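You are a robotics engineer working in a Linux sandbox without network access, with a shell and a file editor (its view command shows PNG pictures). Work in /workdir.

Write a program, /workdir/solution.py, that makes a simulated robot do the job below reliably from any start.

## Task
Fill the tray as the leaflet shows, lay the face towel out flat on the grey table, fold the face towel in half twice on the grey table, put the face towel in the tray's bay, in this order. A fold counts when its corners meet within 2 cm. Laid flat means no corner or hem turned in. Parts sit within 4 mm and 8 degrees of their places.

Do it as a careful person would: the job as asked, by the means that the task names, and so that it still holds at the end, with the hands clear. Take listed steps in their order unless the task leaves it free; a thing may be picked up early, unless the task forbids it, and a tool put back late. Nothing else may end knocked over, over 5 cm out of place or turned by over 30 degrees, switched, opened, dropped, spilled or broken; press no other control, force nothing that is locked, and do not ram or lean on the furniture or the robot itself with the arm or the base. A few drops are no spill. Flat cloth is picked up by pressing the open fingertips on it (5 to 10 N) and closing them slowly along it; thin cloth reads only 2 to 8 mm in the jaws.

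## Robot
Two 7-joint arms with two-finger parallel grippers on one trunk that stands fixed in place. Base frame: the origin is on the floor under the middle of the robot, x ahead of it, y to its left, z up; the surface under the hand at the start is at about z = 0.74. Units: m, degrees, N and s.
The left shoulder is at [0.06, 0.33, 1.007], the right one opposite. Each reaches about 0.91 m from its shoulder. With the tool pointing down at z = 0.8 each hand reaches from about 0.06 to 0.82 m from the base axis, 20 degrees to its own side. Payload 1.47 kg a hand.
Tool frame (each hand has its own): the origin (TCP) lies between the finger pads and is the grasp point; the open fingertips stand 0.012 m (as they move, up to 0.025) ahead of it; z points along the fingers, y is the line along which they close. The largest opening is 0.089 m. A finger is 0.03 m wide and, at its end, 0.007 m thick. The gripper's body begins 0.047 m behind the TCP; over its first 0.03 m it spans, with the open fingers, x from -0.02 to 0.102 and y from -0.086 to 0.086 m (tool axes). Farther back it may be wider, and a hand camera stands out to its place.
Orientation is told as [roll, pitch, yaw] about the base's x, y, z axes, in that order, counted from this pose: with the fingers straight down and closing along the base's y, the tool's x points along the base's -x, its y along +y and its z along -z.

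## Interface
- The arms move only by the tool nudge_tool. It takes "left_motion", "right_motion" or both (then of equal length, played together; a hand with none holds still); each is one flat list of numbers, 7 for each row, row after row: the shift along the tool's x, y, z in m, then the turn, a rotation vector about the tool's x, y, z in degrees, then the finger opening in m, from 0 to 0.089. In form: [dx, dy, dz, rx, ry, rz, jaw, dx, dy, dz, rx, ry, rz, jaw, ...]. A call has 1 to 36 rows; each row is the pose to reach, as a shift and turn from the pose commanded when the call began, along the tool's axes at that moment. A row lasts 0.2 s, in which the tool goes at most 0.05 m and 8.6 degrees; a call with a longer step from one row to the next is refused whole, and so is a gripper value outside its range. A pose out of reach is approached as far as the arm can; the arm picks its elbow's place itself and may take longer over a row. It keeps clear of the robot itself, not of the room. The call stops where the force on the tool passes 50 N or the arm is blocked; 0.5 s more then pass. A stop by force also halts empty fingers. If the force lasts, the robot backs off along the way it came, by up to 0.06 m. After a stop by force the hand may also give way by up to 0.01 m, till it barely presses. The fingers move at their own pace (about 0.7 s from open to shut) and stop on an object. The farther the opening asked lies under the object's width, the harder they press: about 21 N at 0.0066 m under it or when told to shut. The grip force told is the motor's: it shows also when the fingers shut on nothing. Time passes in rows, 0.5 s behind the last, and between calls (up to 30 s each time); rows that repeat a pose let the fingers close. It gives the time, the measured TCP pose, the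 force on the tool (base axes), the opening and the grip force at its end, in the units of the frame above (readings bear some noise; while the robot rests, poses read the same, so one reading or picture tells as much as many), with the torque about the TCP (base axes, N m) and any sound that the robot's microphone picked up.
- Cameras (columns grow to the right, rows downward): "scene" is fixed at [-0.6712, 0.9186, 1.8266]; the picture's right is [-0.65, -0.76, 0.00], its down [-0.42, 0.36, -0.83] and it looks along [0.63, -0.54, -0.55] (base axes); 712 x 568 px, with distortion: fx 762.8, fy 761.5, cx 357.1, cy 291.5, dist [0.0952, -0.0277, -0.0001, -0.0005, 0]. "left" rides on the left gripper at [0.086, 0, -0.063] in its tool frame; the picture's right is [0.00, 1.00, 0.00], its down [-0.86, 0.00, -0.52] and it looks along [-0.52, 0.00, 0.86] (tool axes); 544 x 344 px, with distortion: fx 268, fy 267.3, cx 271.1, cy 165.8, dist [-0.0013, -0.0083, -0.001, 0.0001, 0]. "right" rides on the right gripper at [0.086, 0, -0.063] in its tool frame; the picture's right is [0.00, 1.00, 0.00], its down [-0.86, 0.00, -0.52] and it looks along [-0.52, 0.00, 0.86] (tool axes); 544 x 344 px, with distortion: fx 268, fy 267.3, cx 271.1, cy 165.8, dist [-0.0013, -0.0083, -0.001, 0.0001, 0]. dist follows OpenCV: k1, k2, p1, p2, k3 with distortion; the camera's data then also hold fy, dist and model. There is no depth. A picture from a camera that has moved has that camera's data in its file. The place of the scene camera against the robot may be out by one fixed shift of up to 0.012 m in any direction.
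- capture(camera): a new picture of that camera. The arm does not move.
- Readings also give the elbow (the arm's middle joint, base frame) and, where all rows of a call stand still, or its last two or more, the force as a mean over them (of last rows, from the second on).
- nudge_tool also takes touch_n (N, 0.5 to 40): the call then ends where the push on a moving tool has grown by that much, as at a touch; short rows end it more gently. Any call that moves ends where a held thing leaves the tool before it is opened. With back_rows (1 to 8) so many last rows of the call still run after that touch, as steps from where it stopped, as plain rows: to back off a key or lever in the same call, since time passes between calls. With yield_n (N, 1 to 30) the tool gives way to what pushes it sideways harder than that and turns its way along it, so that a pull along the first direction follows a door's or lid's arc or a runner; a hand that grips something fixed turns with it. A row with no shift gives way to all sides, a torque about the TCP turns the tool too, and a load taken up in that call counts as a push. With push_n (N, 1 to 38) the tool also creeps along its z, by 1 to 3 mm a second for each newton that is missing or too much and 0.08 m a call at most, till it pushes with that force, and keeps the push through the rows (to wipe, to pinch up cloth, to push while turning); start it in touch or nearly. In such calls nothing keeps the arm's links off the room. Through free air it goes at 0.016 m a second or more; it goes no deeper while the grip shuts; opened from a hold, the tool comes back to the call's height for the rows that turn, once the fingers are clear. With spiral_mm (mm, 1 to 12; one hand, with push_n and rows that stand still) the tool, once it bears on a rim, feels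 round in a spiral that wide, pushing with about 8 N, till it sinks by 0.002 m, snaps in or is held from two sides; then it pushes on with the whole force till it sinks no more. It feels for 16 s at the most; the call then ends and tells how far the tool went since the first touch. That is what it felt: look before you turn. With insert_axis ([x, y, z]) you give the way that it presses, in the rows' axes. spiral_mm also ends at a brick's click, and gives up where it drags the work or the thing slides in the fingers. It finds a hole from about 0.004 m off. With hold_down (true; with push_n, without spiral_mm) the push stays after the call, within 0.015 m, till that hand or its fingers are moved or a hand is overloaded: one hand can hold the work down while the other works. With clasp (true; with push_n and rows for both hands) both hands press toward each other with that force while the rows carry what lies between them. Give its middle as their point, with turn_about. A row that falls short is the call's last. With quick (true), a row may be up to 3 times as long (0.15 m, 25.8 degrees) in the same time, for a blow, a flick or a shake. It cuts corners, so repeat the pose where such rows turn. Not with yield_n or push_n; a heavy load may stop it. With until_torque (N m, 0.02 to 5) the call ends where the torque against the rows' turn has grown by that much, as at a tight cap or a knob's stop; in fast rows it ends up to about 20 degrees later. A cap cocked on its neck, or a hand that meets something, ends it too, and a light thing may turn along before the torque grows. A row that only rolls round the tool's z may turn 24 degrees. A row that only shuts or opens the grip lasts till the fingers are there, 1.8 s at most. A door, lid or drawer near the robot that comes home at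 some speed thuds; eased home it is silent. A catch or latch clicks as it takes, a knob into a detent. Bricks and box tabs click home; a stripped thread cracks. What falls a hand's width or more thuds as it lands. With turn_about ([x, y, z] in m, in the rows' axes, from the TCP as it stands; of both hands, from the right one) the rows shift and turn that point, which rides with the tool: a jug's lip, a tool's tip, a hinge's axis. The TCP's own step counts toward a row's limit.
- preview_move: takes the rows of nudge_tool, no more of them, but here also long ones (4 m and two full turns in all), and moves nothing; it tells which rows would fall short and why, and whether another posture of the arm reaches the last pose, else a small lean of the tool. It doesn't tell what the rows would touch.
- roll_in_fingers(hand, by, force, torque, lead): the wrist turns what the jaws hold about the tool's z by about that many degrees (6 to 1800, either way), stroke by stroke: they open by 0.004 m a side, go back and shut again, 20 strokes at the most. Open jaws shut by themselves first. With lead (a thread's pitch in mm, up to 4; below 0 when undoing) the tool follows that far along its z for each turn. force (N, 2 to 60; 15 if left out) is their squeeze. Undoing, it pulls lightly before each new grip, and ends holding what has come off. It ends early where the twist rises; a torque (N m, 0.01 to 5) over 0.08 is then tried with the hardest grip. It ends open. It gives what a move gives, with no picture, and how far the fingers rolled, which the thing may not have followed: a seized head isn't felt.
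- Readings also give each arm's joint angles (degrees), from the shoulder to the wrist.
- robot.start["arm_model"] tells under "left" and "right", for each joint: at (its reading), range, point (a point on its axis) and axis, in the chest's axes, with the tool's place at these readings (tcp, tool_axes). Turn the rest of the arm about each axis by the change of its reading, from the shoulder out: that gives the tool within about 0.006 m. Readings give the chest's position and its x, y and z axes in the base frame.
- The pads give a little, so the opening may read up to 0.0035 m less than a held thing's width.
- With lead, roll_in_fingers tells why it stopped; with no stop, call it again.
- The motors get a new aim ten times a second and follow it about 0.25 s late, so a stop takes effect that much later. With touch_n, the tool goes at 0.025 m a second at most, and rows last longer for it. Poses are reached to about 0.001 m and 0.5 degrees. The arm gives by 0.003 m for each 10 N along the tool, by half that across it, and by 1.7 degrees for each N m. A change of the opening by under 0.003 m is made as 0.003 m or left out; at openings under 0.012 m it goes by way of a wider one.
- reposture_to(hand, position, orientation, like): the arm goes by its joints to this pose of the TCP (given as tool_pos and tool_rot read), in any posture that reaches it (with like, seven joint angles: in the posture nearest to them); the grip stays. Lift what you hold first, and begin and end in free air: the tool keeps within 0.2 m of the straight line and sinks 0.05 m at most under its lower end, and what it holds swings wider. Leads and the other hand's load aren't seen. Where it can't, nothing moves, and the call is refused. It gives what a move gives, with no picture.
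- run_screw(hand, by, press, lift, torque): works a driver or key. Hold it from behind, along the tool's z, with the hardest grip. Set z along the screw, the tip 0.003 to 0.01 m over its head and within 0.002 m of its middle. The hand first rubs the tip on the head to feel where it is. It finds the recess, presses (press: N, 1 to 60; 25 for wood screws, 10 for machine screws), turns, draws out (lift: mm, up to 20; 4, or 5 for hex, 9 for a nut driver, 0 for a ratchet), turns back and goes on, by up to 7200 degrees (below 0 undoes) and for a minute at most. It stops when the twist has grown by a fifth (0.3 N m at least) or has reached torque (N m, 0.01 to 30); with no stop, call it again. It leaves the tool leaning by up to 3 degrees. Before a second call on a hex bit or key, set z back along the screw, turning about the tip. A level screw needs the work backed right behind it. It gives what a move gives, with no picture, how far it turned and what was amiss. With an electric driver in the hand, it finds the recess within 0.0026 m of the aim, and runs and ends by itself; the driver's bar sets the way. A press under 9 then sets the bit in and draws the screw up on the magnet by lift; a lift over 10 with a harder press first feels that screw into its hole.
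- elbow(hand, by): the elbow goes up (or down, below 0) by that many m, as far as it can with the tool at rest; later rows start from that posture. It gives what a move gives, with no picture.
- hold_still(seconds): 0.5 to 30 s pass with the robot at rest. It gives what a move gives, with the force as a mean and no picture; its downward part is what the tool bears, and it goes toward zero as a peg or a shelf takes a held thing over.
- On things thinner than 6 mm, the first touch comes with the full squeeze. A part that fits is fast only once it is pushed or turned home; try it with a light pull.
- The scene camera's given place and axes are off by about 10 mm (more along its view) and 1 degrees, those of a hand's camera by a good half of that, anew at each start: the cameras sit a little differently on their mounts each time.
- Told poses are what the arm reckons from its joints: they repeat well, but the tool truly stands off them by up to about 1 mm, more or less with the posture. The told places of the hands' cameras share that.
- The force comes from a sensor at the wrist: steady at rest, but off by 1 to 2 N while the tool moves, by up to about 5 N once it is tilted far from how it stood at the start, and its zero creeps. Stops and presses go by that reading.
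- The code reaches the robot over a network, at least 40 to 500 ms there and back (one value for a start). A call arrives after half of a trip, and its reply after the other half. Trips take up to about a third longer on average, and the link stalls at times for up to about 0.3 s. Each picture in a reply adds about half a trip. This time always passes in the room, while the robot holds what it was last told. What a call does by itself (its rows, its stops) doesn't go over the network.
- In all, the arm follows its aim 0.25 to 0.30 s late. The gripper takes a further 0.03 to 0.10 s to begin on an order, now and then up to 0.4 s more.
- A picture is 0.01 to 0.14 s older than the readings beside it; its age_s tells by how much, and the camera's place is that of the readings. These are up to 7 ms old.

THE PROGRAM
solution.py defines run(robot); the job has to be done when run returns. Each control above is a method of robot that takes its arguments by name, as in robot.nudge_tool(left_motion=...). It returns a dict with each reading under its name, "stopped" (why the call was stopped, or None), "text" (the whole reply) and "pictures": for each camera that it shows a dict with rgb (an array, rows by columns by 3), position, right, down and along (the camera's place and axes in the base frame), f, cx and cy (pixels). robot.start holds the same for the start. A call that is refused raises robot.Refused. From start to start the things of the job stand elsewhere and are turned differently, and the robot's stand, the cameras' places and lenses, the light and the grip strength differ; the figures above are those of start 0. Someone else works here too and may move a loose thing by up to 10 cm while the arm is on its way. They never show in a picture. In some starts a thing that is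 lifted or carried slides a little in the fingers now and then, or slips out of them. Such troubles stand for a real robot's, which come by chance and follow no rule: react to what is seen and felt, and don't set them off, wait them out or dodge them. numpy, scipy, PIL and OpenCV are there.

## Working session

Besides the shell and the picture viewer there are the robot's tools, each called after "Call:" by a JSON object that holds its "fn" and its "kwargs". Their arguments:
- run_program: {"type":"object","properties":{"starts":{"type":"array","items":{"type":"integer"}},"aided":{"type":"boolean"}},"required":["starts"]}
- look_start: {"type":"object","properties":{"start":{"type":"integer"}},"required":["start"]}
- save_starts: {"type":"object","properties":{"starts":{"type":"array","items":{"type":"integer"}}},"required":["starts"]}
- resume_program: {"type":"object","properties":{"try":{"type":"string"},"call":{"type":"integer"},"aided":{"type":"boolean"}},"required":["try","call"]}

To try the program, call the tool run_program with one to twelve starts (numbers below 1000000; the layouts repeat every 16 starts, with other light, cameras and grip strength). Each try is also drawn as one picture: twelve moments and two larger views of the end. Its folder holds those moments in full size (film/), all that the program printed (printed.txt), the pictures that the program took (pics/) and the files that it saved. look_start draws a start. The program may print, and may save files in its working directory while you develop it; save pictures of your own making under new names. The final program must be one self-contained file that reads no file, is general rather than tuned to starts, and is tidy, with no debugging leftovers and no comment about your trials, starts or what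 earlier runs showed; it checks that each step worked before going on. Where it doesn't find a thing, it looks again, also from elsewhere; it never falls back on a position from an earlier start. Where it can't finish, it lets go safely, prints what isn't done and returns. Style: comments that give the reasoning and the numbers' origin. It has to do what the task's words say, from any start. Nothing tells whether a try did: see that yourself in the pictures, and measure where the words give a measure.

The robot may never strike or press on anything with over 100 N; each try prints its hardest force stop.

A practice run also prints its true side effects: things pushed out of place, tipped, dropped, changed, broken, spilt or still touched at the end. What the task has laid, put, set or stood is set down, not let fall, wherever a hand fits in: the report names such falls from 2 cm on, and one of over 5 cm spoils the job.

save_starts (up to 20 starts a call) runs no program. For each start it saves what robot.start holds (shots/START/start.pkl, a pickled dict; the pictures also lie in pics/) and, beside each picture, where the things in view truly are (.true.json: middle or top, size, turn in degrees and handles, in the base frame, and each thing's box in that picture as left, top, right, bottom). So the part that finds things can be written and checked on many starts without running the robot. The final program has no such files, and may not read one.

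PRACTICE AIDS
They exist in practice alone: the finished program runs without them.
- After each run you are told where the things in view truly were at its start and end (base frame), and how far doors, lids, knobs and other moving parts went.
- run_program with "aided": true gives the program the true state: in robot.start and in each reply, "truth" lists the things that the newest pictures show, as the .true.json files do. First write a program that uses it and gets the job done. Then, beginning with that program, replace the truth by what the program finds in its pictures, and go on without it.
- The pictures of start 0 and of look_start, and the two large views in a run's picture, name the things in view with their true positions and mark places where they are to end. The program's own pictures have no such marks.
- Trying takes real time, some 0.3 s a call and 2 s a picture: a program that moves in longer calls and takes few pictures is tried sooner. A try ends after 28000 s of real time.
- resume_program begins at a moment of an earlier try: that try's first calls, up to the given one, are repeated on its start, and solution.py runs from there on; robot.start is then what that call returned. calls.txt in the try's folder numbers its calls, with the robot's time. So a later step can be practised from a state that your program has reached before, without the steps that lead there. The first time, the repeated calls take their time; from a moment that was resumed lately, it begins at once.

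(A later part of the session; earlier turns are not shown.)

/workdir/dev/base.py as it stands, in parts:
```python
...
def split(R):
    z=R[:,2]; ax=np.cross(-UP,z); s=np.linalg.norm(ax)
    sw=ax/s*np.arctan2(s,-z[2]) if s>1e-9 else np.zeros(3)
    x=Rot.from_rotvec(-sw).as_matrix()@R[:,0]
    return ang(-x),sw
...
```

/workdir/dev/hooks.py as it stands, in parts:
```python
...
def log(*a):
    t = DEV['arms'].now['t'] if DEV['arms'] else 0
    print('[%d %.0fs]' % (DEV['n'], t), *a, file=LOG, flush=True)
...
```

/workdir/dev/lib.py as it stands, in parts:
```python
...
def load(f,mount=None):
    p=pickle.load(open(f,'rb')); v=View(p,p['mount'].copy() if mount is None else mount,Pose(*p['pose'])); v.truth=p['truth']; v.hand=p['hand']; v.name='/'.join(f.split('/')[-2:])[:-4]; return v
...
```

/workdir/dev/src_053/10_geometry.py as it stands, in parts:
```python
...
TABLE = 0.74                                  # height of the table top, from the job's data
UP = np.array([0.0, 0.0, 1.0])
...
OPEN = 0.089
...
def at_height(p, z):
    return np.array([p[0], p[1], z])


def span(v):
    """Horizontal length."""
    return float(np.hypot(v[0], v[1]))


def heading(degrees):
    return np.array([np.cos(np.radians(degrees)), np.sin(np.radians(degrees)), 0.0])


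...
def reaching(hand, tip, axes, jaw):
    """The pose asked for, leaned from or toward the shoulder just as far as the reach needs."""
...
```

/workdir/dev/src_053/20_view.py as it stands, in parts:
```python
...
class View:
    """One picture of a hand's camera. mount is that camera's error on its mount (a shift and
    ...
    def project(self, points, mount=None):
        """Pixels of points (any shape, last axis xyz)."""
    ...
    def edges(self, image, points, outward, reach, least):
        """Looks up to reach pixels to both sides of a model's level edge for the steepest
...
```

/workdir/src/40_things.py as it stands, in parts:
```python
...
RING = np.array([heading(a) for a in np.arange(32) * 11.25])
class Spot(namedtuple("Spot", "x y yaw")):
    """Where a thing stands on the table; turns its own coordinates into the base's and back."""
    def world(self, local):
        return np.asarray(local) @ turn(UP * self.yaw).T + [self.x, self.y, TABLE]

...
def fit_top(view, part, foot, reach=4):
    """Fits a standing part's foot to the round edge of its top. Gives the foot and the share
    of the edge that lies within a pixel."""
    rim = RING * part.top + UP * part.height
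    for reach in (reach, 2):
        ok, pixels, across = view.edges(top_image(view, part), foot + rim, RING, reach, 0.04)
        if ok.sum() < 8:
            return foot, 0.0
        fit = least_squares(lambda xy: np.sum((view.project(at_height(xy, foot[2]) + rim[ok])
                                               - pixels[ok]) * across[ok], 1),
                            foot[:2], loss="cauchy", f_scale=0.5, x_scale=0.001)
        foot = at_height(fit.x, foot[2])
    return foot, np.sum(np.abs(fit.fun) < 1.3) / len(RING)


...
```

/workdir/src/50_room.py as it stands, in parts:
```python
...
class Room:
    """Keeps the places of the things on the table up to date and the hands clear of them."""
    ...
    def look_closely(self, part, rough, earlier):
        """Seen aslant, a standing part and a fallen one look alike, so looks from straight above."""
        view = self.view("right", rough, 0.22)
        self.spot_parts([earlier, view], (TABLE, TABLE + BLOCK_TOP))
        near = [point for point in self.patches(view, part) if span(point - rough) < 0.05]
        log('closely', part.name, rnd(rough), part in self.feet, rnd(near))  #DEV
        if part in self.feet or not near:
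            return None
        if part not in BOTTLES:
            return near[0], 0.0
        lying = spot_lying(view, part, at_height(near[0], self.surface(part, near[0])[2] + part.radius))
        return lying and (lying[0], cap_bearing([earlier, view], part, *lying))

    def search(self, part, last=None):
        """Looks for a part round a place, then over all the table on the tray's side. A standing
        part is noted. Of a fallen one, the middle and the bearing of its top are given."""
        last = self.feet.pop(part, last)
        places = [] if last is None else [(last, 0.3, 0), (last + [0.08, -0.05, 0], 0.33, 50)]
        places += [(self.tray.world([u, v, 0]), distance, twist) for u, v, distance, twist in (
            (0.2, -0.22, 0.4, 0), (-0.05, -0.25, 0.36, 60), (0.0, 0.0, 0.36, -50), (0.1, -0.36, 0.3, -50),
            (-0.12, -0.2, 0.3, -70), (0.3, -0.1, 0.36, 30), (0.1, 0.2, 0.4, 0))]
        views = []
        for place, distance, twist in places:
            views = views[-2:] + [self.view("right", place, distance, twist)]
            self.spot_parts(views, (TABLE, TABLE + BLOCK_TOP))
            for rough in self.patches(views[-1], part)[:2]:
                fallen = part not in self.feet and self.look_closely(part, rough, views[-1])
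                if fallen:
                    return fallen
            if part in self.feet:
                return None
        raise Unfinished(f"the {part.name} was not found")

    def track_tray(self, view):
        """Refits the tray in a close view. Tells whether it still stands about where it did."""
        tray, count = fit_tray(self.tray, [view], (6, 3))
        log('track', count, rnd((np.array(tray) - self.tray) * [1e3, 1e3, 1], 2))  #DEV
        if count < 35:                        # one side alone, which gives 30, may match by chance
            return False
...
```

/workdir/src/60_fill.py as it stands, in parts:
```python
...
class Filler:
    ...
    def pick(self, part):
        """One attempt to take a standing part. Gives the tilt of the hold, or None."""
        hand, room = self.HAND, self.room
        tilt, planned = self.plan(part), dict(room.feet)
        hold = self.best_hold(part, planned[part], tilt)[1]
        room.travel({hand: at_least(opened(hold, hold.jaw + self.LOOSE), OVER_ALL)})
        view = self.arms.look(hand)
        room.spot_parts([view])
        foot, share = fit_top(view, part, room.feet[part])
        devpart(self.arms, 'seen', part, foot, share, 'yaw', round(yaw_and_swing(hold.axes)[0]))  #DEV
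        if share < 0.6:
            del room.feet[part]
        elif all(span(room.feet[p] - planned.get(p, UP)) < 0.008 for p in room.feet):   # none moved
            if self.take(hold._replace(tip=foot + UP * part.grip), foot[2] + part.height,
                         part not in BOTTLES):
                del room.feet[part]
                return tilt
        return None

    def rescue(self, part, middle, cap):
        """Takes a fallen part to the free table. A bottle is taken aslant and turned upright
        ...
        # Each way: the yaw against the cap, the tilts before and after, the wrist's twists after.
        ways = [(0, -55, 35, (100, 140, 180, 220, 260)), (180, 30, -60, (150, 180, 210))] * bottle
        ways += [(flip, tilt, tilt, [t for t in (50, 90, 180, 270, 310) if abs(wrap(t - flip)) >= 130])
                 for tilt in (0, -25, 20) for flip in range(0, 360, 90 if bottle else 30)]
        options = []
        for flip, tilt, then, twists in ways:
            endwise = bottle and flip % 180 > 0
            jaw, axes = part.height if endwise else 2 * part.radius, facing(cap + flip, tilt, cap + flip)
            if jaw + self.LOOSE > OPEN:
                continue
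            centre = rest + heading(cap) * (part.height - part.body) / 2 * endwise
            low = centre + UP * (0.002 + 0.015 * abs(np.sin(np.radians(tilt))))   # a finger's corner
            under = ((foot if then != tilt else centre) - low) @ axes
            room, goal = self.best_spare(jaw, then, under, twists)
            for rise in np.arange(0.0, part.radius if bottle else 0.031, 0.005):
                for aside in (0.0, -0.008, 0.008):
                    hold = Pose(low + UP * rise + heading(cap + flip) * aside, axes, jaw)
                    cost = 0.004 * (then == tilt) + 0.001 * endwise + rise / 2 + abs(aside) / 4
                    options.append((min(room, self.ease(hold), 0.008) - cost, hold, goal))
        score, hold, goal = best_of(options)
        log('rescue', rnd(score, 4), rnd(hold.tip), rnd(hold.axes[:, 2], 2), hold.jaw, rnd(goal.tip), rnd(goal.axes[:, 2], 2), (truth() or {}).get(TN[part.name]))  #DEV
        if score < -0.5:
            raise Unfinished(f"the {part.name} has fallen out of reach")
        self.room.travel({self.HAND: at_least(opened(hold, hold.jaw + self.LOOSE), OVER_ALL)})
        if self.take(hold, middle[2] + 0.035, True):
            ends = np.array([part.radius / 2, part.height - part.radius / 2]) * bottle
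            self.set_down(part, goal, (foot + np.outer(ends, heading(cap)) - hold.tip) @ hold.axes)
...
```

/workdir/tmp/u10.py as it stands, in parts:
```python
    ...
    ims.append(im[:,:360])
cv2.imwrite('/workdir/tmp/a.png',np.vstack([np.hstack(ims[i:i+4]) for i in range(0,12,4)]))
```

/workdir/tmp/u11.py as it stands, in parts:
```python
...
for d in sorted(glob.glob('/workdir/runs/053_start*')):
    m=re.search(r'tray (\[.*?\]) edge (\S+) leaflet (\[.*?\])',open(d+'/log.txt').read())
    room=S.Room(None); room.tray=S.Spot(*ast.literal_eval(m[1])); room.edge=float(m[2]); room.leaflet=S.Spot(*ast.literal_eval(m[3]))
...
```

```bash
cd /workdir; cat src/80_fold.py; cat dev/full.py; grep -hE "DROPPED|RECOVERED|UNFINISHED|CHECK" runs/055_start*/log.txt | head -120
```

```text
class Folder(Spreader):
    """Folds the flat towel's near half over its far half, then the right half over the left,
    and draws it into the tray's bay. Quadrangles run anticlockwise from the near right corner."""

    # The way of a held edge: the share of its travel, and its height over the end. A flatter
    # arc rolls the bend along and drags the lower half; a higher one would lift that half.
    ARC = ((0.03, 0.03), (0.12, 0.063), (0.3, 0.097), (0.5, 0.11), (0.7, 0.095), (0.85, 0.063),
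           (0.94, 0.03), (1.0, 0.0))

    def arc(self, hand, end, lean=0.0):
        """The way (tip, axes) over to an end, the fingers leaning back as the cloth trails."""
        here = self.arms.pose(hand)
        yaw, back = yaw_and_swing(here.axes)[0], bearing(here.tip - end)
        return [(at_height(here.tip + f * (end - here.tip), end[2] + rise),
                 facing(yaw, lean * min(1.0, f / 0.7), back)) for f, rise in self.ARC]

    def open_one_side(self, hands, toward, jaw):
        """Opens the jaws while the hands shift so that only the finger on that side moves."""
        rows = {}
        for hand in hands:
            here, width = self.arms.pose(hand), self.arms.width(hand)
            across = here.axes[:, 1] * np.sign(here.axes[:, 1] @ toward)
            rows[hand] = [Pose(here.tip + across * (j - width) / 2, here.axes, j)
                          for j in np.r_[np.linspace(width, jaw, 6)[1:], jaw]]
            self.arms.shut[hand] = False
        self.arms.play(rows)

    def withdraw(self, hands, shifts):
        poses = {hand: self.arms.pose(hand) for hand in hands}
        self.arms.go({hand: [reaching(hand, p.tip + shift, p.axes, p.jaw) for shift in shifts]
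                      for hand, p in poses.items()}, step=0.013)

    def first_nips(self, flat):
        """The near corners, far enough along the hem for the whole 30 mm wide finger. Over
        20 mm in from the hem, the jaws would pinch up a ridge, and the fold would come out long."""
        ahead = unit(flat[1] + flat[2] - flat[0] - flat[3])
        jaw = np.clip(flat[:, 0].min() - self.room.edge + 0.001, 0.03, 0.042)   # less near the edge
        return {hand: Nip(corner + ahead * 0.015 + np.cross(UP, ahead) * side * 0.02, ahead,
                          bearing(ahead) - 90 * side, jaw, 6.0)
                for hand, corner, side in (("left", flat[3], -1), ("right", flat[0], 1))}

    def second_nip(self, half):
        """The middle of the right edge, deep enough for both layers."""
        leftward = unit(half[2] - half[1])
        point = half[1] + unit(half[0] - half[1]) * 0.05 + leftward * 0.036
        return Nip(point + UP * LAYER, leftward, bearing(leftward) + 90, 0.056, 10.0)

    def suits(self, flat):
        """Whether the hands have reach and room for both folds where the towel lies."""
        nips = self.first_nips(flat)
        ahead = nips["left"].inward
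        for hand, nip in nips.items():
            end = reaching(hand, nip.point + ahead * (SIDE - 0.025), facing(nip.yaw), 0.04)
            if not (self.can_take(hand, nip) and self.room_for(end, 0.0) > 0.003):
                log('  does not suit', hand, self.can_take(hand, nip), rnd(flat))  #DEV
                return False
        log('  suits?', rnd(bearing(ahead), 1), self.can_take("left", self.second_nip(flat - LEFTWARD * 0.01)), [rnd(self.poised(h, n).axes[2, 0], 2) for h, n in nips.items()])  #DEV
        return (abs(bearing(ahead)) < 12
                and self.can_take("left", self.second_nip(flat - LEFTWARD * 0.01)))

    def first(self, flat):
        """Two hands bring the near corners over the far ones."""
        nips = self.first_nips(flat)
        if not self.take(nips):
            return False
        # The held hem falls 10 to 20 mm beyond the fingers. It is set 5 mm to the left, because
        # the second fold pushes it out again: as the inner layer, it has the shorter way round.
        ahead, ways = nips["left"].inward, {}
        leftward = np.cross(UP, ahead)
        for hand, near, far, short in (("left", flat[3], flat[2], 0.012),
                                       ("right", flat[0], flat[1], 0.022)):
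            aside = (self.arms.pose(hand).tip - near) @ leftward + 0.005
            end = far - ahead * short + leftward * aside
            ways[hand] = self.arc(hand, at_height(end, TABLE + 0.015))
        if not self.carry(ways, 0.016):
            return False
        layers('  end1', 1)  #DEV
        rec(stage='end1', tips=[self.arms.pose(h).tip for h in HANDS])  #DEV
        self.open_one_side(HANDS, ahead, 0.04)
        self.withdraw(HANDS, (UP * 0.02, UP * 0.1))
        self.place = flat.mean(0) + ahead * SIDE / 4
        return True

    def second(self, half):
        """The left hand brings the right edge over the left one; the right hand can't reach."""
        nip = self.second_nip(half)
        if not self.take({"left": nip}):
            return False
        # The held edge falls beyond the fingers: its outer layer by 21 mm, its inner by 30.
        leftward = nip.inward
        end = nip.point + leftward * ((np.mean(self.met[2], 0) - nip.point) @ leftward - 0.026)
        end = at_height(end, TABLE + 0.024)
        if not self.carry({"left": self.arc("left", end, 50.0)}, 0.016):
            return False
        layers('  end2')  #DEV
        rec(stage='end2', tips=[self.arms.pose('left').tip], ends=end)  #DEV
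        self.open_one_side(["left"], -leftward, 0.035)
        self.withdraw(["left"], (leftward * 0.035 + UP * 0.003, leftward * 0.06 + UP * 0.1))
        self.place = half.mean(0) + leftward * SIDE / 4
        return True

    def stow(self, quarter):
        """Draws the towel by its closed edge over the tray's low wall. Hanging, its layers
        would slide on each other, and so they would in the sharp bend under upright fingers."""
        self.met[2] = []
        self.room.refind_tray("left")
        tray, inward = self.room.tray, np.cross(UP, unit(quarter[1] - quarter[0]))
        point = at_height(quarter[:2].mean(0) + inward * 0.042, TABLE + 3.5 * LAYER)
        yaw = bearing(inward) + 90
        if not self.take({"left": Nip(point, inward, yaw, 0.064, 12.0)}):
            return False
        layers('  pinched')  #DEV
        u, v, _ = tray.local(self.arms.pose("left").tip)
        lane, wall, end = BAY_U - 0.005, TRAY_HALF[1], -0.046
        # Off the table; into line with the bay; over the wall; down, and upright again.
        way = (((u, v - 0.01, 0.03), yaw, 18), ((lane + 0.02, v - 0.07, 0.035), yaw - 20, 36),
               ((lane - 0.005, wall + 0.085, 0.05), tray.yaw + 175, 36),
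               ((lane, wall - 0.04, 0.05), tray.yaw + 180, 36),
               ((lane, wall - 0.09, 0.04), tray.yaw + 180, 36),
               ((lane, end, 0.03), tray.yaw + 180, 36), ((lane, end + 0.01, 0.024), tray.yaw + 180, 0))
        if not self.carry({"left": [(tray.world(p), facing(yaw, lean, yaw + 90))
                                    for p, yaw, lean in way]}, 0.012):
            return False
        self.open_one_side(["left"], heading(tray.yaw - 90), 0.055)
        self.withdraw(["left"], (UP * 0.02, UP * 0.1))
        self.place = tray.world([BAY_U, 0.0, 0.0])
        return True

    def inspect(self, layers, floor):
        """The corners of the towel folded into that many layers, and by how much its own
        corners miss each other: the span of all that are known at one corner of the stack."""
        cloth = self.look(0.26 if layers == 2 else 0.22)
        corners, stray = cloth.quadrangle()
        devcloth(cloth); rec(stage=(1 if layers == 2 else 3 if floor else 2), quad=corners, stray=stray); devlayers(layers, floor)  #DEV
        log('  VERDICT', 'sides', corners is not None and rnd(sides_of(corners) * 1e3, 0), 'stray %.0f' % (stray * 1e3))  #DEV
        # The bends and the layers' thickness add to the halved sides.
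        sides = np.tile([SIDE / 2, SIDE * 2 / layers], 2) + layers * 0.002
        if stray > 0.015 or np.abs(sides_of(corners) - sides).max() > 0.017:
            return corners, SIDE
        if floor and (np.abs(self.room.tray.local(corners)[:, :2] - [BAY_U, 0]) - BAY_HALF).max() > 0.003:
            log('  OUT OF THE BAY', rnd(self.room.tray.local(corners)))  #DEV
            return corners, SIDE
        misses = []
        for k in (1, 2) if layers == 2 else (2,):
            outward = np.array([unit(corners[k] - corners[k + way]) for way in (1, -1)])
            corner = at_height(corners[k], TABLE + floor + (layers - 0.4) * LAYER)
            view = self.room.view("left", corner - 0.015 * outward.sum(0) - 0.01 * AHEAD, 0.18)
            self.met[k] += layer_ends(view, corner, outward)
            misses.append(span(np.ptp(self.met[k] @ outward.T, axis=0)))
            devcorner(view, corner, outward, self.met[k], layers, floor, k, misses[-1])  #DEV
        return corners, max(misses)

    def run(self):
        # Each step with the layers that it leaves, their height over the table, and the miss
        # allowed. The span reads some 4 mm too large, which leaves room for the later steps.
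        steps = ((self.first, 2, 0.0, 0.016), (self.second, 4, 0.0, 0.019),
                 (self.stow, 4, TRAY_FLOOR, 0.021))
        for attempt in range(8):
            corners, self.met = self.flatten(self.suits), {1: [], 2: []}
            name_corners(corners); log('CYCLE'); rec(stage=0, quad=corners)  #DEV
            for step, layers, floor, allowed in steps:
                if not step(corners):
                    log('FAIL', step.__name__)  #DEV
                    self.give_up()
                    break
                corners, miss = self.inspect(layers, floor)
                if miss > allowed + 0.001 * min(attempt, 3):
                    log('REJECT', step.__name__, rnd(miss))  #DEV
                    break
            else:
                return
        raise Unfinished("the towel could not be folded and laid in with its corners together")
CAP=1; P['cap']=1300
[35 84s] DROPPED soap dish 2 ([0.093, 0.096, 0.029], 9)
[51 122s] RECOVERED soap dish 39 s
[61 138s] DROPPED soap 1 ([0.101, 0.087, 0.038], 25)
[90 201s] RECOVERED soap 63 s
[100 217s] DROPPED foot soak jar 2 ([0.093, -0.087, 0.043], 0)
[116 241s] RECOVERED foot soak jar 24 s
[126 255s] DROPPED lip balm 1 ([0.008, -0.152, 0.01], 90)
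[190 383s] RECOVERED lip balm 128 s
[204 407s] DROPPED body oil 2 ([0.144, -0.049, 0.03], 90)
[233 467s] RECOVERED body oil 60 s
[243 482s] DROPPED bath foam 0 ([-0.037, -0.045, 0.021], 90)
[271 535s] RECOVERED bath foam 53 s
[276 543s] CHECK True
[34 72s] DROPPED soap dish 1 ([-0.008, -0.097, 0.027], 26)
[60 131s] UNFINISHED the soap dish was not found
[61 138s] CHECK False
[34 88s] DROPPED soap dish 2 ([0.088, 0.084, 0.026], 22)
[90 171s] UNFINISHED the soap dish could not be set into its place
[91 175s] CHECK False
[31 69s] DROPPED soap dish 1 ([-0.019, -0.14, 0.023], 29)
[57 125s] RECOVERED soap dish 56 s
[67 140s] DROPPED soap 2 ([0.085, 0.087, 0.039], 0)
[123 206s] UNFINISHED the soap could not be set into its place
[134 226s] DROPPED foot soak jar 1 ([-0.053, -0.065, 0.025], 90)
[160 277s] RECOVERED foot soak jar 51 s
[170 290s] DROPPED lip balm 0 ([-0.057, -0.152, 0.01], 90)
[198 347s] RECOVERED lip balm 57 s
[208 361s] DROPPED body oil 0 ([0.009, -0.158, 0.013], 90)
[236 414s] RECOVERED body oil 53 s
[246 431s] DROPPED bath foam 2 ([0.196, 0.008, 0.015], 90)
[250 437s] UNFINISHED the bath foam has fallen out of reach
[251 442s] CHECK False
[34 83s] DROPPED soap dish 1 ([-0.012, -0.095, 0.027], 25)
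[78 188s] UNFINISHED the soap dish was not found
[79 194s] CHECK False
[33 72s] DROPPED soap dish 1 ([-0.044, -0.092, 0.026], 23)
[61 140s] UNFINISHED the soap dish was not found
[62 147s] CHECK False
[31 75s] DROPPED soap dish 2 ([0.095, 0.082, 0.024], 16)
[87 158s] UNFINISHED the soap dish could not be set into its place
[88 164s] CHECK False
[31 67s] DROPPED soap dish 2 ([0.103, 0.083, 0.023], 14)
[90 140s] UNFINISHED the soap dish could not be set into its place
[91 144s] CHECK False
```

```bash
cd /workdir; ls -d runs/055_*; for s in 1234 1311; do echo == $s; tail -n +8 runs/055_start$s/log.txt | cut -c1-200 | head -40; done; echo; sed -n '/DROPPED soap 2/,/UNFINISHED/p' runs/055_start1254/log.txt | cut -c1-200 | head -20; sed -n '/DROPPED bath/,/CHECK/p' runs/055_start1254/log.txt | cut -c1-300
```

```text
runs/055_start1200
runs/055_start1217
runs/055_start1234
runs/055_start1254
runs/055_start1271
runs/055_start1292
runs/055_start1311
runs/055_start1316
== 1234
[24 67s] tray [0.494, -0.218, -0.009] edge 0.2999030618817991 leaflet [0.704, 0.026, -6.0] {'soap dish': [0.513, -0.402, 0.74], 'soap': [0.379, -0.38, 0.74], 'foot soak jar': [0.742, -0.281, 0.74], 'l
[24 67s] plan soap dish 0.0144 0
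[26 74s] seen soap dish [0.513, -0.403, 0.74] share 1.00 true-est [0.6, 1.7, -0.2] tilt 0 yaw 141
[34 88s] DROPPED soap dish 2 ([0.088, 0.084, 0.026], 22)
[36 90s] plan soap dish 0.015 0
[38 94s] seen soap dish [0.584, -0.135, 0.758] share 0.56 true-est [-1.9, 1.3, -3.2] tilt 22 yaw -160
[40 96s] plan soap dish 0.015 0
[42 99s] seen soap dish [0.583, -0.135, 0.758] share 0.56 true-est [-1.3, 1.2, -3.2] tilt 22 yaw -160
[44 102s] plan soap dish 0.015 0
[46 105s] seen soap dish [0.584, -0.135, 0.758] share 0.53 true-est [-2.0, 1.3, -3.2] tilt 22 yaw -160
[48 108s] plan soap dish 0.015 0
[50 111s] seen soap dish [0.584, -0.135, 0.758] share 0.44 true-est [-2.0, 1.3, -3.2] tilt 22 yaw -160
[52 114s] plan soap dish 0.015 0
[54 117s] seen soap dish [0.584, -0.136, 0.758] share 0.53 true-est [-1.8, 1.6, -3.2] tilt 22 yaw -160
[56 120s] plan soap dish 0.015 0
[58 123s] seen soap dish [0.584, -0.135, 0.758] share 0.53 true-est [-2.2, 1.4, -3.2] tilt 22 yaw -160
[60 126s] plan soap dish 0.015 0
[62 129s] seen soap dish [0.584, -0.136, 0.758] share 0.59 true-est [-1.8, 1.7, -3.2] tilt 22 yaw -160
[64 132s] plan soap dish 0.015 0
[66 135s] seen soap dish [0.584, -0.136, 0.758] share 0.53 true-est [-2.1, 1.5, -3.2] tilt 22 yaw -160
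[68 138s] plan soap dish 0.015 0
[70 141s] seen soap dish [0.583, -0.136, 0.758] share 0.59 true-est [-1.4, 2.3, -3.2] tilt 22 yaw -160
[72 144s] plan soap dish 0.015 0
[74 147s] seen soap dish [0.584, -0.135, 0.758] share 0.53 true-est [-2.0, 1.3, -3.2] tilt 22 yaw -160
[76 150s] plan soap dish 0.015 0
[78 153s] seen soap dish [0.584, -0.136, 0.758] share 0.56 true-est [-1.6, 1.6, -3.2] tilt 22 yaw -160
[80 156s] plan soap dish 0.015 0
[82 159s] seen soap dish [0.584, -0.135, 0.758] share 0.53 true-est [-2.2, 1.4, -3.2] tilt 22 yaw -160
[84 162s] plan soap dish 0.015 0
[86 165s] seen soap dish [0.584, -0.135, 0.758] share 0.44 true-est [-1.7, 1.2, -3.2] tilt 22 yaw -160
[88 168s] plan soap dish 0.015 0
[90 171s] seen soap dish [0.584, -0.135, 0.758] share 0.59 true-est [-1.8, 1.3, -3.2] tilt 22 yaw -160
[90 171s] UNFINISHED the soap dish could not be set into its place
[91 175s] CHECK False
== 1311
[23 60s] seen soap dish [0.477, -0.231, 0.74] share 1.00 true-est [1.4, -0.9, -0.2] tilt 0 yaw -117
[31 75s] DROPPED soap dish 2 ([0.095, 0.082, 0.024], 16)
[33 78s] plan soap dish 0.015 0
[35 81s] seen soap dish [0.641, 0.016, 0.746] share 0.56 true-est [-2.0, -0.5, 6.8] tilt 16 yaw -149
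[37 84s] plan soap dish 0.015 0
[39 87s] seen soap dish [0.641, 0.016, 0.746] share 0.56 true-est [-1.8, -0.3, 6.8] tilt 16 yaw -149
[41 90s] plan soap dish 0.015 0
[43 93s] seen soap dish [0.641, 0.016, 0.746] share 0.53 true-est [-1.9, -0.1, 6.8] tilt 16 yaw -149
[45 96s] plan soap dish 0.015 0
[47 99s] seen soap dish [0.641, 0.016, 0.746] share 0.56 true-est [-1.7, -0.4, 6.8] tilt 16 yaw -149
[49 101s] plan soap dish 0.015 0
[51 104s] seen soap dish [0.641, 0.016, 0.746] share 0.56 true-est [-1.8, -0.3, 6.8] tilt 16 yaw -149
[53 107s] plan soap dish 0.015 0
[55 110s] seen soap dish [0.641, 0.017, 0.746] share 0.56 true-est [-1.9, -0.5, 6.8] tilt 16 yaw -149
[57 113s] plan soap dish 0.015 0
[59 116s] seen soap dish [0.641, 0.016, 0.746] share 0.56 true-est [-1.7, -0.5, 6.8] tilt 16 yaw -149
[61 119s] plan soap dish 0.015 0
[63 122s] seen soap dish [0.641, 0.016, 0.746] share 0.56 true-est [-1.7, -0.4, 6.8] tilt 16 yaw -149
[65 124s] plan soap dish 0.015 0
[67 127s] seen soap dish [0.641, 0.016, 0.746] share 0.53 true-est [-1.8, -0.3, 6.8] tilt 16 yaw -149
[69 130s] plan soap dish 0.015 0
[71 133s] seen soap dish [0.641, 0.016, 0.746] share 0.59 true-est [-1.9, -0.4, 6.8] tilt 16 yaw -149
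[73 136s] plan soap dish 0.015 0
[75 139s] seen soap dish [0.641, 0.016, 0.746] share 0.59 true-est [-1.6, -0.2, 6.8] tilt 16 yaw -149
[77 142s] plan soap dish 0.015 0
[79 145s] seen soap dish [0.641, 0.017, 0.746] share 0.53 true-est [-1.7, -0.6, 6.8] tilt 16 yaw -149
[81 148s] plan soap dish 0.015 0
[83 151s] seen soap dish [0.641, 0.016, 0.746] share 0.59 true-est [-1.6, 0.0, 6.8] tilt 16 yaw -149
[85 154s] plan soap dish 0.015 0
[87 158s] seen soap dish [0.641, 0.016, 0.746] share 0.56 true-est [-1.7, -0.4, 6.8] tilt 16 yaw -149
[87 158s] UNFINISHED the soap dish could not be set into its place
[88 164s] CHECK False

[67 140s] DROPPED soap 2 ([0.085, 0.087, 0.039], 0)
[69 142s] plan soap 0.0134 -8
[71 145s] seen soap [0.68, 0.021, 0.758] share 0.53 true-est [-0.8, -0.4, 10.2] tilt 0 yaw -150
[73 147s] plan soap 0.0134 -8
[75 150s] seen soap [0.68, 0.022, 0.758] share 0.50 true-est [-1.0, -0.8, 10.2] tilt 0 yaw -150
[77 152s] plan soap 0.0134 -8
[79 154s] seen soap [0.68, 0.022, 0.758] share 0.50 true-est [-0.5, -0.6, 10.2] tilt 0 yaw -150
[81 157s] plan soap 0.0134 -8
[83 159s] seen soap [0.68, 0.022, 0.758] share 0.53 true-est [-0.7, -0.7, 10.2] tilt 0 yaw -150
[85 161s] plan soap 0.0134 -8
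[87 164s] seen soap [0.674, 0.019, 0.758] share 0.59 true-est [5.4, 2.5, 10.2] tilt 0 yaw -150
[89 166s] plan soap 0.0134 -8
[91 169s] seen soap [0.68, 0.022, 0.758] share 0.50 true-est [-0.6, -0.7, 10.2] tilt 0 yaw -150
[93 171s] plan soap 0.0134 -8
[95 174s] seen soap [0.68, 0.022, 0.758] share 0.53 true-est [-0.7, -0.7, 10.2] tilt 0 yaw -150
[97 176s] plan soap 0.0134 -8
[99 178s] seen soap [0.68, 0.022, 0.758] share 0.53 true-est [-0.7, -0.5, 10.2] tilt 0 yaw -150
[101 181s] plan soap 0.0134 -8
[103 183s] seen soap [0.68, 0.022, 0.758] share 0.53 true-est [-0.9, -0.6, 10.2] tilt 0 yaw -150
[105 185s] plan soap 0.0134 -8
[246 431s] DROPPED bath foam 2 ([0.196, 0.008, 0.015], 90)
[250 437s] closely bath foam [0.781, -0.039, 0.762] False [[0.783, -0.038, 0.762]]
[250 437s] lying bath foam 0.84 [0.786, -0.047, 0.755] 111
[250 437s] rescue -1.0 [0.786, -0.047, 0.754] [-0.29, 0.76, -0.57] 0.03 [0.554, -0.386, 0.773] [-0.57, 0.06, -0.82] {'name': 'bath foam bottle', 'centre': [0.79, -0.057, 0.755], 'size': [0.03, 0.03, 0.085], 'yaw': -160.0, 'tilt': 90, 'foot_top_z': [0.736, 0.774]}
[250 437s] UNFINISHED the bath foam has fallen out of reach
[251 442s] CHECK False
```

```bash
cd /workdir; python3 - <<'E'
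import glob,re,collections
import numpy as np
d=collections.defaultdict(list)
for f in glob.glob('runs/0[45]*_start*/log.txt'):
    if f.startswith('runs/055'): continue
    for l in open(f):
        m=re.search(r'\] (seen|placed) (.*?) \[.*?\] share (\S+)',l)
        if m: d[m[1],m[2]].append((float(m[3]),f.split('/')[1]))
for k,v in sorted(d.items()):
    s=sorted(v); print(k,len(v),[x[0] for x in s[:10]],'median',np.median([x[0] for x in v]),s[0][1])
E
grep -hE "LOST|PUT BACK" runs/0[345]*_start*/log.txt | cut -c1-150 | head -40; ls -d runs/0[345]*_start* | wc -l
```

```text
('placed', 'bath foam') 11 [0.88, 0.97, 0.97, 1.0, 1.0, 1.0, 1.0, 1.0, 1.0, 1.0] median 1.0 053_start1060
('placed', 'body oil') 11 [0.97, 0.97, 0.97, 1.0, 1.0, 1.0, 1.0, 1.0, 1.0, 1.0] median 1.0 053_start1113
('placed', 'foot soak jar') 12 [0.97, 0.97, 0.97, 0.97, 0.97, 0.97, 1.0, 1.0, 1.0, 1.0] median 0.985 053_start1025
('placed', 'lip balm') 12 [1.0, 1.0, 1.0, 1.0, 1.0, 1.0, 1.0, 1.0, 1.0, 1.0] median 1.0 053_start1008
('placed', 'soap') 12 [0.91, 0.94, 1.0, 1.0, 1.0, 1.0, 1.0, 1.0, 1.0, 1.0] median 1.0 053_start1008
('placed', 'soap dish') 12 [1.0, 1.0, 1.0, 1.0, 1.0, 1.0, 1.0, 1.0, 1.0, 1.0] median 1.0 053_start1008
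('seen', 'bath foam') 13 [0.59, 0.62, 0.78, 0.81, 0.84, 0.88, 0.91, 0.91, 0.94, 0.97] median 0.91 053_start1182
('seen', 'body oil') 11 [0.94, 0.94, 0.97, 0.97, 0.97, 1.0, 1.0, 1.0, 1.0, 1.0] median 1.0 053_start1078
('seen', 'foot soak jar') 15 [0.94, 0.94, 0.97, 0.97, 0.97, 1.0, 1.0, 1.0, 1.0, 1.0] median 1.0 053_start1096
('seen', 'lip balm') 13 [1.0, 1.0, 1.0, 1.0, 1.0, 1.0, 1.0, 1.0, 1.0, 1.0] median 1.0 053_start1008
('seen', 'soap') 16 [0.97, 1.0, 1.0, 1.0, 1.0, 1.0, 1.0, 1.0, 1.0, 1.0] median 1.0 053_start1060
('seen', 'soap dish') 16 [1.0, 1.0, 1.0, 1.0, 1.0, 1.0, 1.0, 1.0, 1.0, 1.0] median 1.0 053_start1008
[29 66s] LOST soap dish {'name': 'small soap dish', 'centre': [0.658, -0.152, 0.751], 'size': [0.056, 0.056, 0.022], 'yaw': 158.0, 'tilt': 0, 'foot_to
[53 106s] LOST foot soak jar {'name': 'foot soak jar', 'centre': [0.711, -0.275, 0.766], 'size': [0.038, 0.038, 0.052], 'yaw': -83.0, 'tilt': 0, 'foot
[43 112s] PUT BACK soap True True
[63 155s] LOST soap {'name': 'round guest soap', 'centre': [0.39, -0.246, 0.758], 'size': [0.041, 0.041, 0.023], 'yaw': 48.0, 'tilt': 2, 'foot_top_z':
[104 255s] PUT BACK lip balm True True
[87 155s] PUT BACK bath foam True False
88
```

```bash
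cd /workdir; grep -n "bath foam" runs/053_start1182/log.txt | cut -c1-160; cat dev/load.py; ls runs/053_start1182 | head -80 | tr '\n' ' '
```

```text
3:[20 50s] tray [0.445, -0.166, 0.08] edge 0.24966094041191855 leaflet [0.652, 0.046, -2.0] {'soap dish': [0.513, -0.411, 0.74], 'soap': [0.664, -0.28, 0.74], '
39:[85 166s] plan bath foam 0.014 0
40:[87 170s] seen bath foam [0.418, -0.378, 0.74] share 0.59 true-est [1.5, -0.1, -0.5] tilt 0 yaw 172
41:[89 172s] plan bath foam 0.014 0
42:[91 175s] seen bath foam [0.418, -0.378, 0.74] share 0.81 true-est [0.9, 0.2, -0.5] tilt 0 yaw 172
44:[96 184s] in hand bath foam [0.553, -0.135, 0.836] share 0.00 true-est [-0.1, 1.1, 0.3] tilt 0 yaw -109
47:[102 194s] placed bath foam [0.554, -0.134, 0.746] share 0.97 true-est [0.3, -0.5, -0.5] tilt 0 vs seat [-0.3, 1.0, 0.0]
import sys,glob,pickle,re,numpy as np
sys.path[:0]=['/workdir','/workdir/dev']
import solution as S
S.log=lambda *a:None
def views_at(d,n,count=3):
    fs=[f for f in sorted(glob.glob(d+'/p*_left.pkl')) if int(f.split('/p')[-1].split('_')[0])<=n][-count:]
    ps=[pickle.load(open(f,'rb')) for f in fs]
    return [S.View(p,p['mount'],None) for p in ps],(ps[-1]['truth'] or {}).get('face towel')
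def looks(run):
    for d in sorted(glob.glob('/workdir/runs/%s_start*'%run)):
        for m in re.finditer(r'\[(\d+) \d+s\] LOOK (\d+) share (\S+)',open(d+'/log.txt').read()):
            yield d,int(m[1]),int(m[2]),float(m[3])
calls.txt corner01.png corner02.png corner03.png corner04.png corner05.png corner06.png corner07.png corner08.png corner09.png corner10.png film film.png joints.txt log.txt look01.png look02.png look03.png look04.png look05.png look06.png look07.png look08.png look09.png look10.png look11.png look12.png look13.png look14.png look15.png look16.png look17.png look18.png look19.png look20.png look21.png look22.png look23.png look24.png look25.png look26.png look27.png look28.png p002_left.pkl p003_right.pkl p005_left.pkl p006_right.pkl p009_left.pkl p011_left.pkl p013_left.pkl p016_right.pkl p018_right.pkl p020_right.pkl p022_right.pkl p027_right.pkl p032_right.pkl p037_right.pkl p042_right.pkl p047_right.pkl p049_right.pkl p054_right.pkl p059_right.pkl p061_right.pkl p066_right.pkl p073_right.pkl p075_right.pkl p080_right.pkl p085_right.pkl p087_right.pkl p089_right.pkl p091_right.pkl p096_right.pkl p102_right.pkl p104_left.pkl p106_left.pkl p108_left.pkl p118_left.pkl p120_left.pkl p122_left.pkl p136_left.pkl 
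```

```bash
cd /workdir; cat > tmp/v1.py <<'E'
import sys; sys.path[:0]=['/workdir/dev']
from load import *
import cv2
ims=[]
for n in (87,91):
    p=pickle.load(open('runs/053_start1182/p%03d_right.pkl'%n,'rb')); v=S.View(p,p['mount'],None); part=S.PARTS[-1]
    foot=np.array([0.418,-0.378,0.74]); f,s=S.fit_top(v,part,foot); rim=S.RING*part.top+S.UP*part.height
    ok,pix,ac=v.edges(v.white,f+rim,S.RING,2,0.04)
    c=v.project(f+S.UP*part.height); x0,y0=int(c[0]-50),int(c[1]-40)
    im=cv2.resize(np.ascontiguousarray(p['rgb'][y0:y0+100,x0:x0+100,::-1]),None,fx=5,fy=5,interpolation=cv2.INTER_CUBIC)
    for o,q in zip(ok,pix): cv2.circle(im,tuple(((q-[x0,y0]+.5)*5).astype(int)),2,(0,255,0) if o else (0,0,255),-1)
    ims.append(im); print(s)
cv2.imwrite('tmp/a.png',np.hstack(ims))
E
python3 tmp/v1.py
```

```text
0.59375
0.8125
```

View /workdir/tmp/a.png

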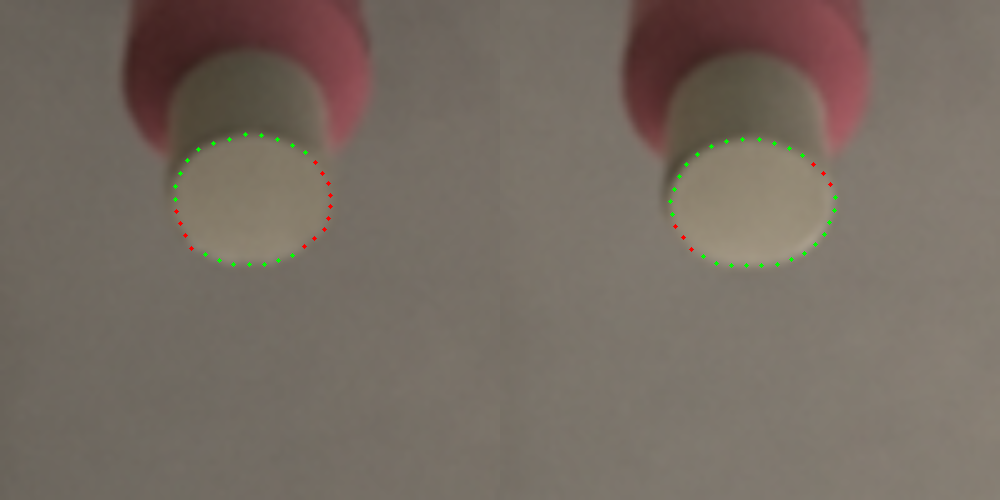

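```bash
cd /workdir; cat > tmp/v2.py <<'E'
import sys; sys.path[:0]=['/workdir/dev']
from load import *
import cv2,ast,collections
names={p.name:p for p in S.PARTS}
_e=S.View.edges; L=[0.04]
S.View.edges=lambda self,im,pts,out,reach,least:_e(self,im,pts,out,reach,L[0])
res=collections.defaultdict(list); rng=np.random.default_rng(0)
for d in sorted(glob.glob('runs/05[35]_start*')):
    for m in re.finditer(r'\[(\d+) \d+s\] seen (.*?) (\[.*?\]) share (\S+) true-est (\[.*?\]) tilt (\S+)',open(d+'/log.txt').read()):
        f=d+'/p%03d_right.pkl'%int(m[1]); p=pickle.load(open(f,'rb')); v=S.View(p,p['mount'],None); part=names[m[2]]
        foot=np.array(ast.literal_eval(m[3])); err=np.array(ast.literal_eval(m[5]))
        kind='lean' if float(m[6])>3 or abs(err[2])>3 else 'ok'
        offs=[foot+S.heading(rng.uniform(0,360))*rng.uniform(.012,.05) for _ in range(3)]
        for l in (0.04,0.03,0.022):
            L[0]=l; res[part.name,kind,l].append(S.fit_top(v,part,foot)[1])
            for o in offs:
                g,s=S.fit_top(v,part,o)
                if S.span(g-foot)>.004: res[part.name,'false',l].append(s)
for k,v in sorted(res.items()): print(k,len(v),np.round(np.percentile(v,[0,10,50,90,100]),2))
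E
python3 tmp/v2.py
```

```text
('bath foam', 'false', 0.022) 48 [0.   0.   0.   0.   0.25]
('bath foam', 'false', 0.03) 48 [0.   0.   0.   0.   0.22]
('bath foam', 'false', 0.04) 48 [0.   0.   0.   0.   0.22]
('bath foam', 'ok', 0.022) 16 [0.62 0.77 0.92 1.   1.  ]
('bath foam', 'ok', 0.03) 16 [0.62 0.77 0.91 0.98 1.  ]
('bath foam', 'ok', 0.04) 16 [0.59 0.61 0.88 0.98 1.  ]
('body oil', 'false', 0.022) 45 [0.   0.   0.   0.   0.34]
('body oil', 'false', 0.03) 45 [0.   0.   0.   0.   0.31]
('body oil', 'false', 0.04) 45 [0.   0.   0.   0.   0.28]
('body oil', 'ok', 0.022) 15 [0.94 0.97 1.   1.   1.  ]
('body oil', 'ok', 0.03) 15 [0.94 0.97 1.   1.   1.  ]
('body oil', 'ok', 0.04) 15 [0.94 0.95 1.   1.   1.  ]
('foot soak jar', 'false', 0.022) 57 [0.   0.   0.   0.   0.28]
('foot soak jar', 'false', 0.03) 57 [0.   0.   0.   0.   0.22]
('foot soak jar', 'false', 0.04) 57 [0.   0.   0.   0.   0.22]
('foot soak jar', 'ok', 0.022) 19 [0.94 0.96 1.   1.   1.  ]
('foot soak jar', 'ok', 0.03) 19 [0.94 0.96 1.   1.   1.  ]
('foot soak jar', 'ok', 0.04) 19 [0.94 0.96 1.   1.   1.  ]
('lip balm', 'false', 0.022) 51 [0.   0.   0.   0.   0.22]
('lip balm', 'false', 0.03) 51 [0. 0. 0. 0. 0.]
('lip balm', 'false', 0.04) 51 [0. 0. 0. 0. 0.]
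('lip balm', 'ok', 0.022) 17 [1. 1. 1. 1. 1.]
('lip balm', 'ok', 0.03) 17 [1. 1. 1. 1. 1.]
('lip balm', 'ok', 0.04) 17 [1. 1. 1. 1. 1.]
('soap', 'false', 0.022) 98 [0.   0.   0.   0.   0.31]
('soap', 'false', 0.03) 98 [0.   0.   0.   0.   0.31]
('soap', 'false', 0.04) 98 [0.   0.   0.   0.   0.25]
('soap', 'lean', 0.022) 14 [0.53 0.53 0.56 0.58 0.72]
('soap', 'lean', 0.03) 14 [0.5  0.53 0.56 0.56 0.75]
('soap', 'lean', 0.04) 14 [0.47 0.5  0.53 0.56 0.56]
('soap', 'ok', 0.022) 19 [1. 1. 1. 1. 1.]
('soap', 'ok', 0.03) 19 [1. 1. 1. 1. 1.]
('soap', 'ok', 0.04) 19 [0.97 1.   1.   1.   1.  ]
('soap dish', 'false', 0.022) 210 [0.   0.   0.   0.28 0.59]
('soap dish', 'false', 0.03) 210 [0.   0.   0.   0.25 0.62]
('soap dish', 'false', 0.04) 210 [0.   0.   0.   0.22 0.59]
('soap dish', 'lean', 0.022) 44 [0.41 0.53 0.56 0.59 0.66]
('soap dish', 'lean', 0.03) 44 [0.41 0.5  0.56 0.58 0.66]
('soap dish', 'lean', 0.04) 44 [0.41 0.5  0.56 0.56 0.66]
('soap dish', 'ok', 0.022) 26 [1. 1. 1. 1. 1.]
('soap dish', 'ok', 0.03) 26 [1. 1. 1. 1. 1.]
('soap dish', 'ok', 0.04) 26 [1. 1. 1. 1. 1.]
```

```bash
cd /workdir; python3 - <<'E'
import re
def sub(f,a,b):
    s=open(f).read(); assert s.count(a)==1,(f,a,s.count(a)); open(f,'w').write(s.replace(a,b))
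sub('src/40_things.py',"foot + rim, RING, reach, 0.04)","foot + rim, RING, reach, 0.03)")
sub('src/60_fill.py','''        if share < 0.6:
            del room.feet[part]
        elif''','''        # Bare table gives a share of 0.35 at most, a shaded cap 0.6, a level dish or soap 0.95.
        if share < (0.5 if part in BOTTLES else 0.8):
            del room.feet[part]
            if share > 0.35 and part not in BOTTLES:   # it leans on something
                self.rescue(part, foot + UP * part.height / 2, 0.0)
        elif''')
sub('src/50_room.py','''        if part in self.feet or not near:
            return None
        if part not in BOTTLES:
            return near[0], 0.0
''','''        if part in self.feet:
            return None
        if part not in BOTTLES:               # leaning on the tray, it keeps part of its round edge
            foot, share = fit_top(view, part, at_height(rough, TABLE + 0.016), 8)
            near = [foot + UP * part.height / 2] * (share > 0.35) + near
            return (near[0], 0.0) if near else None
        if not near:
            return None
''')
sub('src/50_room.py',"[foot + UP * part.height / 2] * (share > 0.35) + near","([foot + UP * part.height / 2] if share > 0.35 else []) + near")
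sub('src/60_fill.py','''            if jaw + self.LOOSE > OPEN:
                continue
''','''            if jaw + self.LOOSE > OPEN:
                continue
            if then == tilt:
                axes = reaching(self.HAND, rest + UP * 0.125, axes, jaw).axes
''')
sub('src/60_fill.py','''                    cost = 0.004 * (then == tilt) + 0.001 * endwise + rise / 2 + abs(aside) / 4
''','''                    cost = (0.004 * (then == tilt) + 0.001 * endwise + 0.01 * abs(axes[2, 1])
                            + rise / 2 + abs(aside) / 4)
''')
E
cat > tmp/v3.py <<'E'
import sys; sys.path[:0]=['/workdir/dev']
from load import *
import time
S.log=print; S.truth=lambda:None
class A: pass
room=S.Room(A()); room.tray=S.Spot(.594,-.066,0); room.edge=.4
import ast
m=re.search(r'tray (\[.*?\]) edge (\S+) leaflet (\[.*?\])',open('runs/055_start1254/log.txt').read()); room.leaflet=S.Spot(*ast.literal_eval(m[3]))
for p in S.PARTS[:-1]: room.feet[p]=room.tray.world([S.POCKET_U,p.pocket,.006])
F=S.Filler(room); room.travel=lambda g:(_ for _ in ()).throw(KeyError())
for mid,cap in (((.786,-.047,.755),111),((.786,-.047,.755),291),((.81,-.15,.755),100),((.85,-.25,.755),90),((.80,-.1,.755),20)):
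    t=time.time()
    try: F.rescue(S.PARTS[-1],np.array(mid),cap)
    except (KeyError,S.Unfinished) as e: print(repr(e),round(time.time()-t,1))
E
sh dev/build.sh odd; python3 tmp/v3.py
```

```text
rescue -0.009 [0.786, -0.047, 0.752] [0.42, -0.2, -0.88] 0.03 [0.556, -0.324, 0.747] [0.22, -0.26, -0.94] None
KeyError() 0.1
rescue -0.009 [0.786, -0.047, 0.752] [0.42, -0.2, -0.88] 0.03 [0.614, -0.268, 0.747] [-0.34, -0.04, -0.94] None
KeyError() 0.1
rescue 0.0011 [0.81, -0.15, 0.747] [0.21, 0.4, -0.89] 0.03 [0.614, -0.264, 0.747] [-0.34, -0.04, -0.94] None
KeyError() 0.1
rescue 0.0004 [0.85, -0.25, 0.747] [0.33, 0.38, -0.86] 0.03 [0.613, -0.264, 0.747] [-0.34, -0.04, -0.94] None
KeyError() 0.1
rescue -0.0006 [0.8, -0.1, 0.753] [0.4, 0.14, -0.91] 0.03 [0.554, -0.386, 0.748] [-0.23, 0.35, -0.91] None
KeyError() 0.1
```

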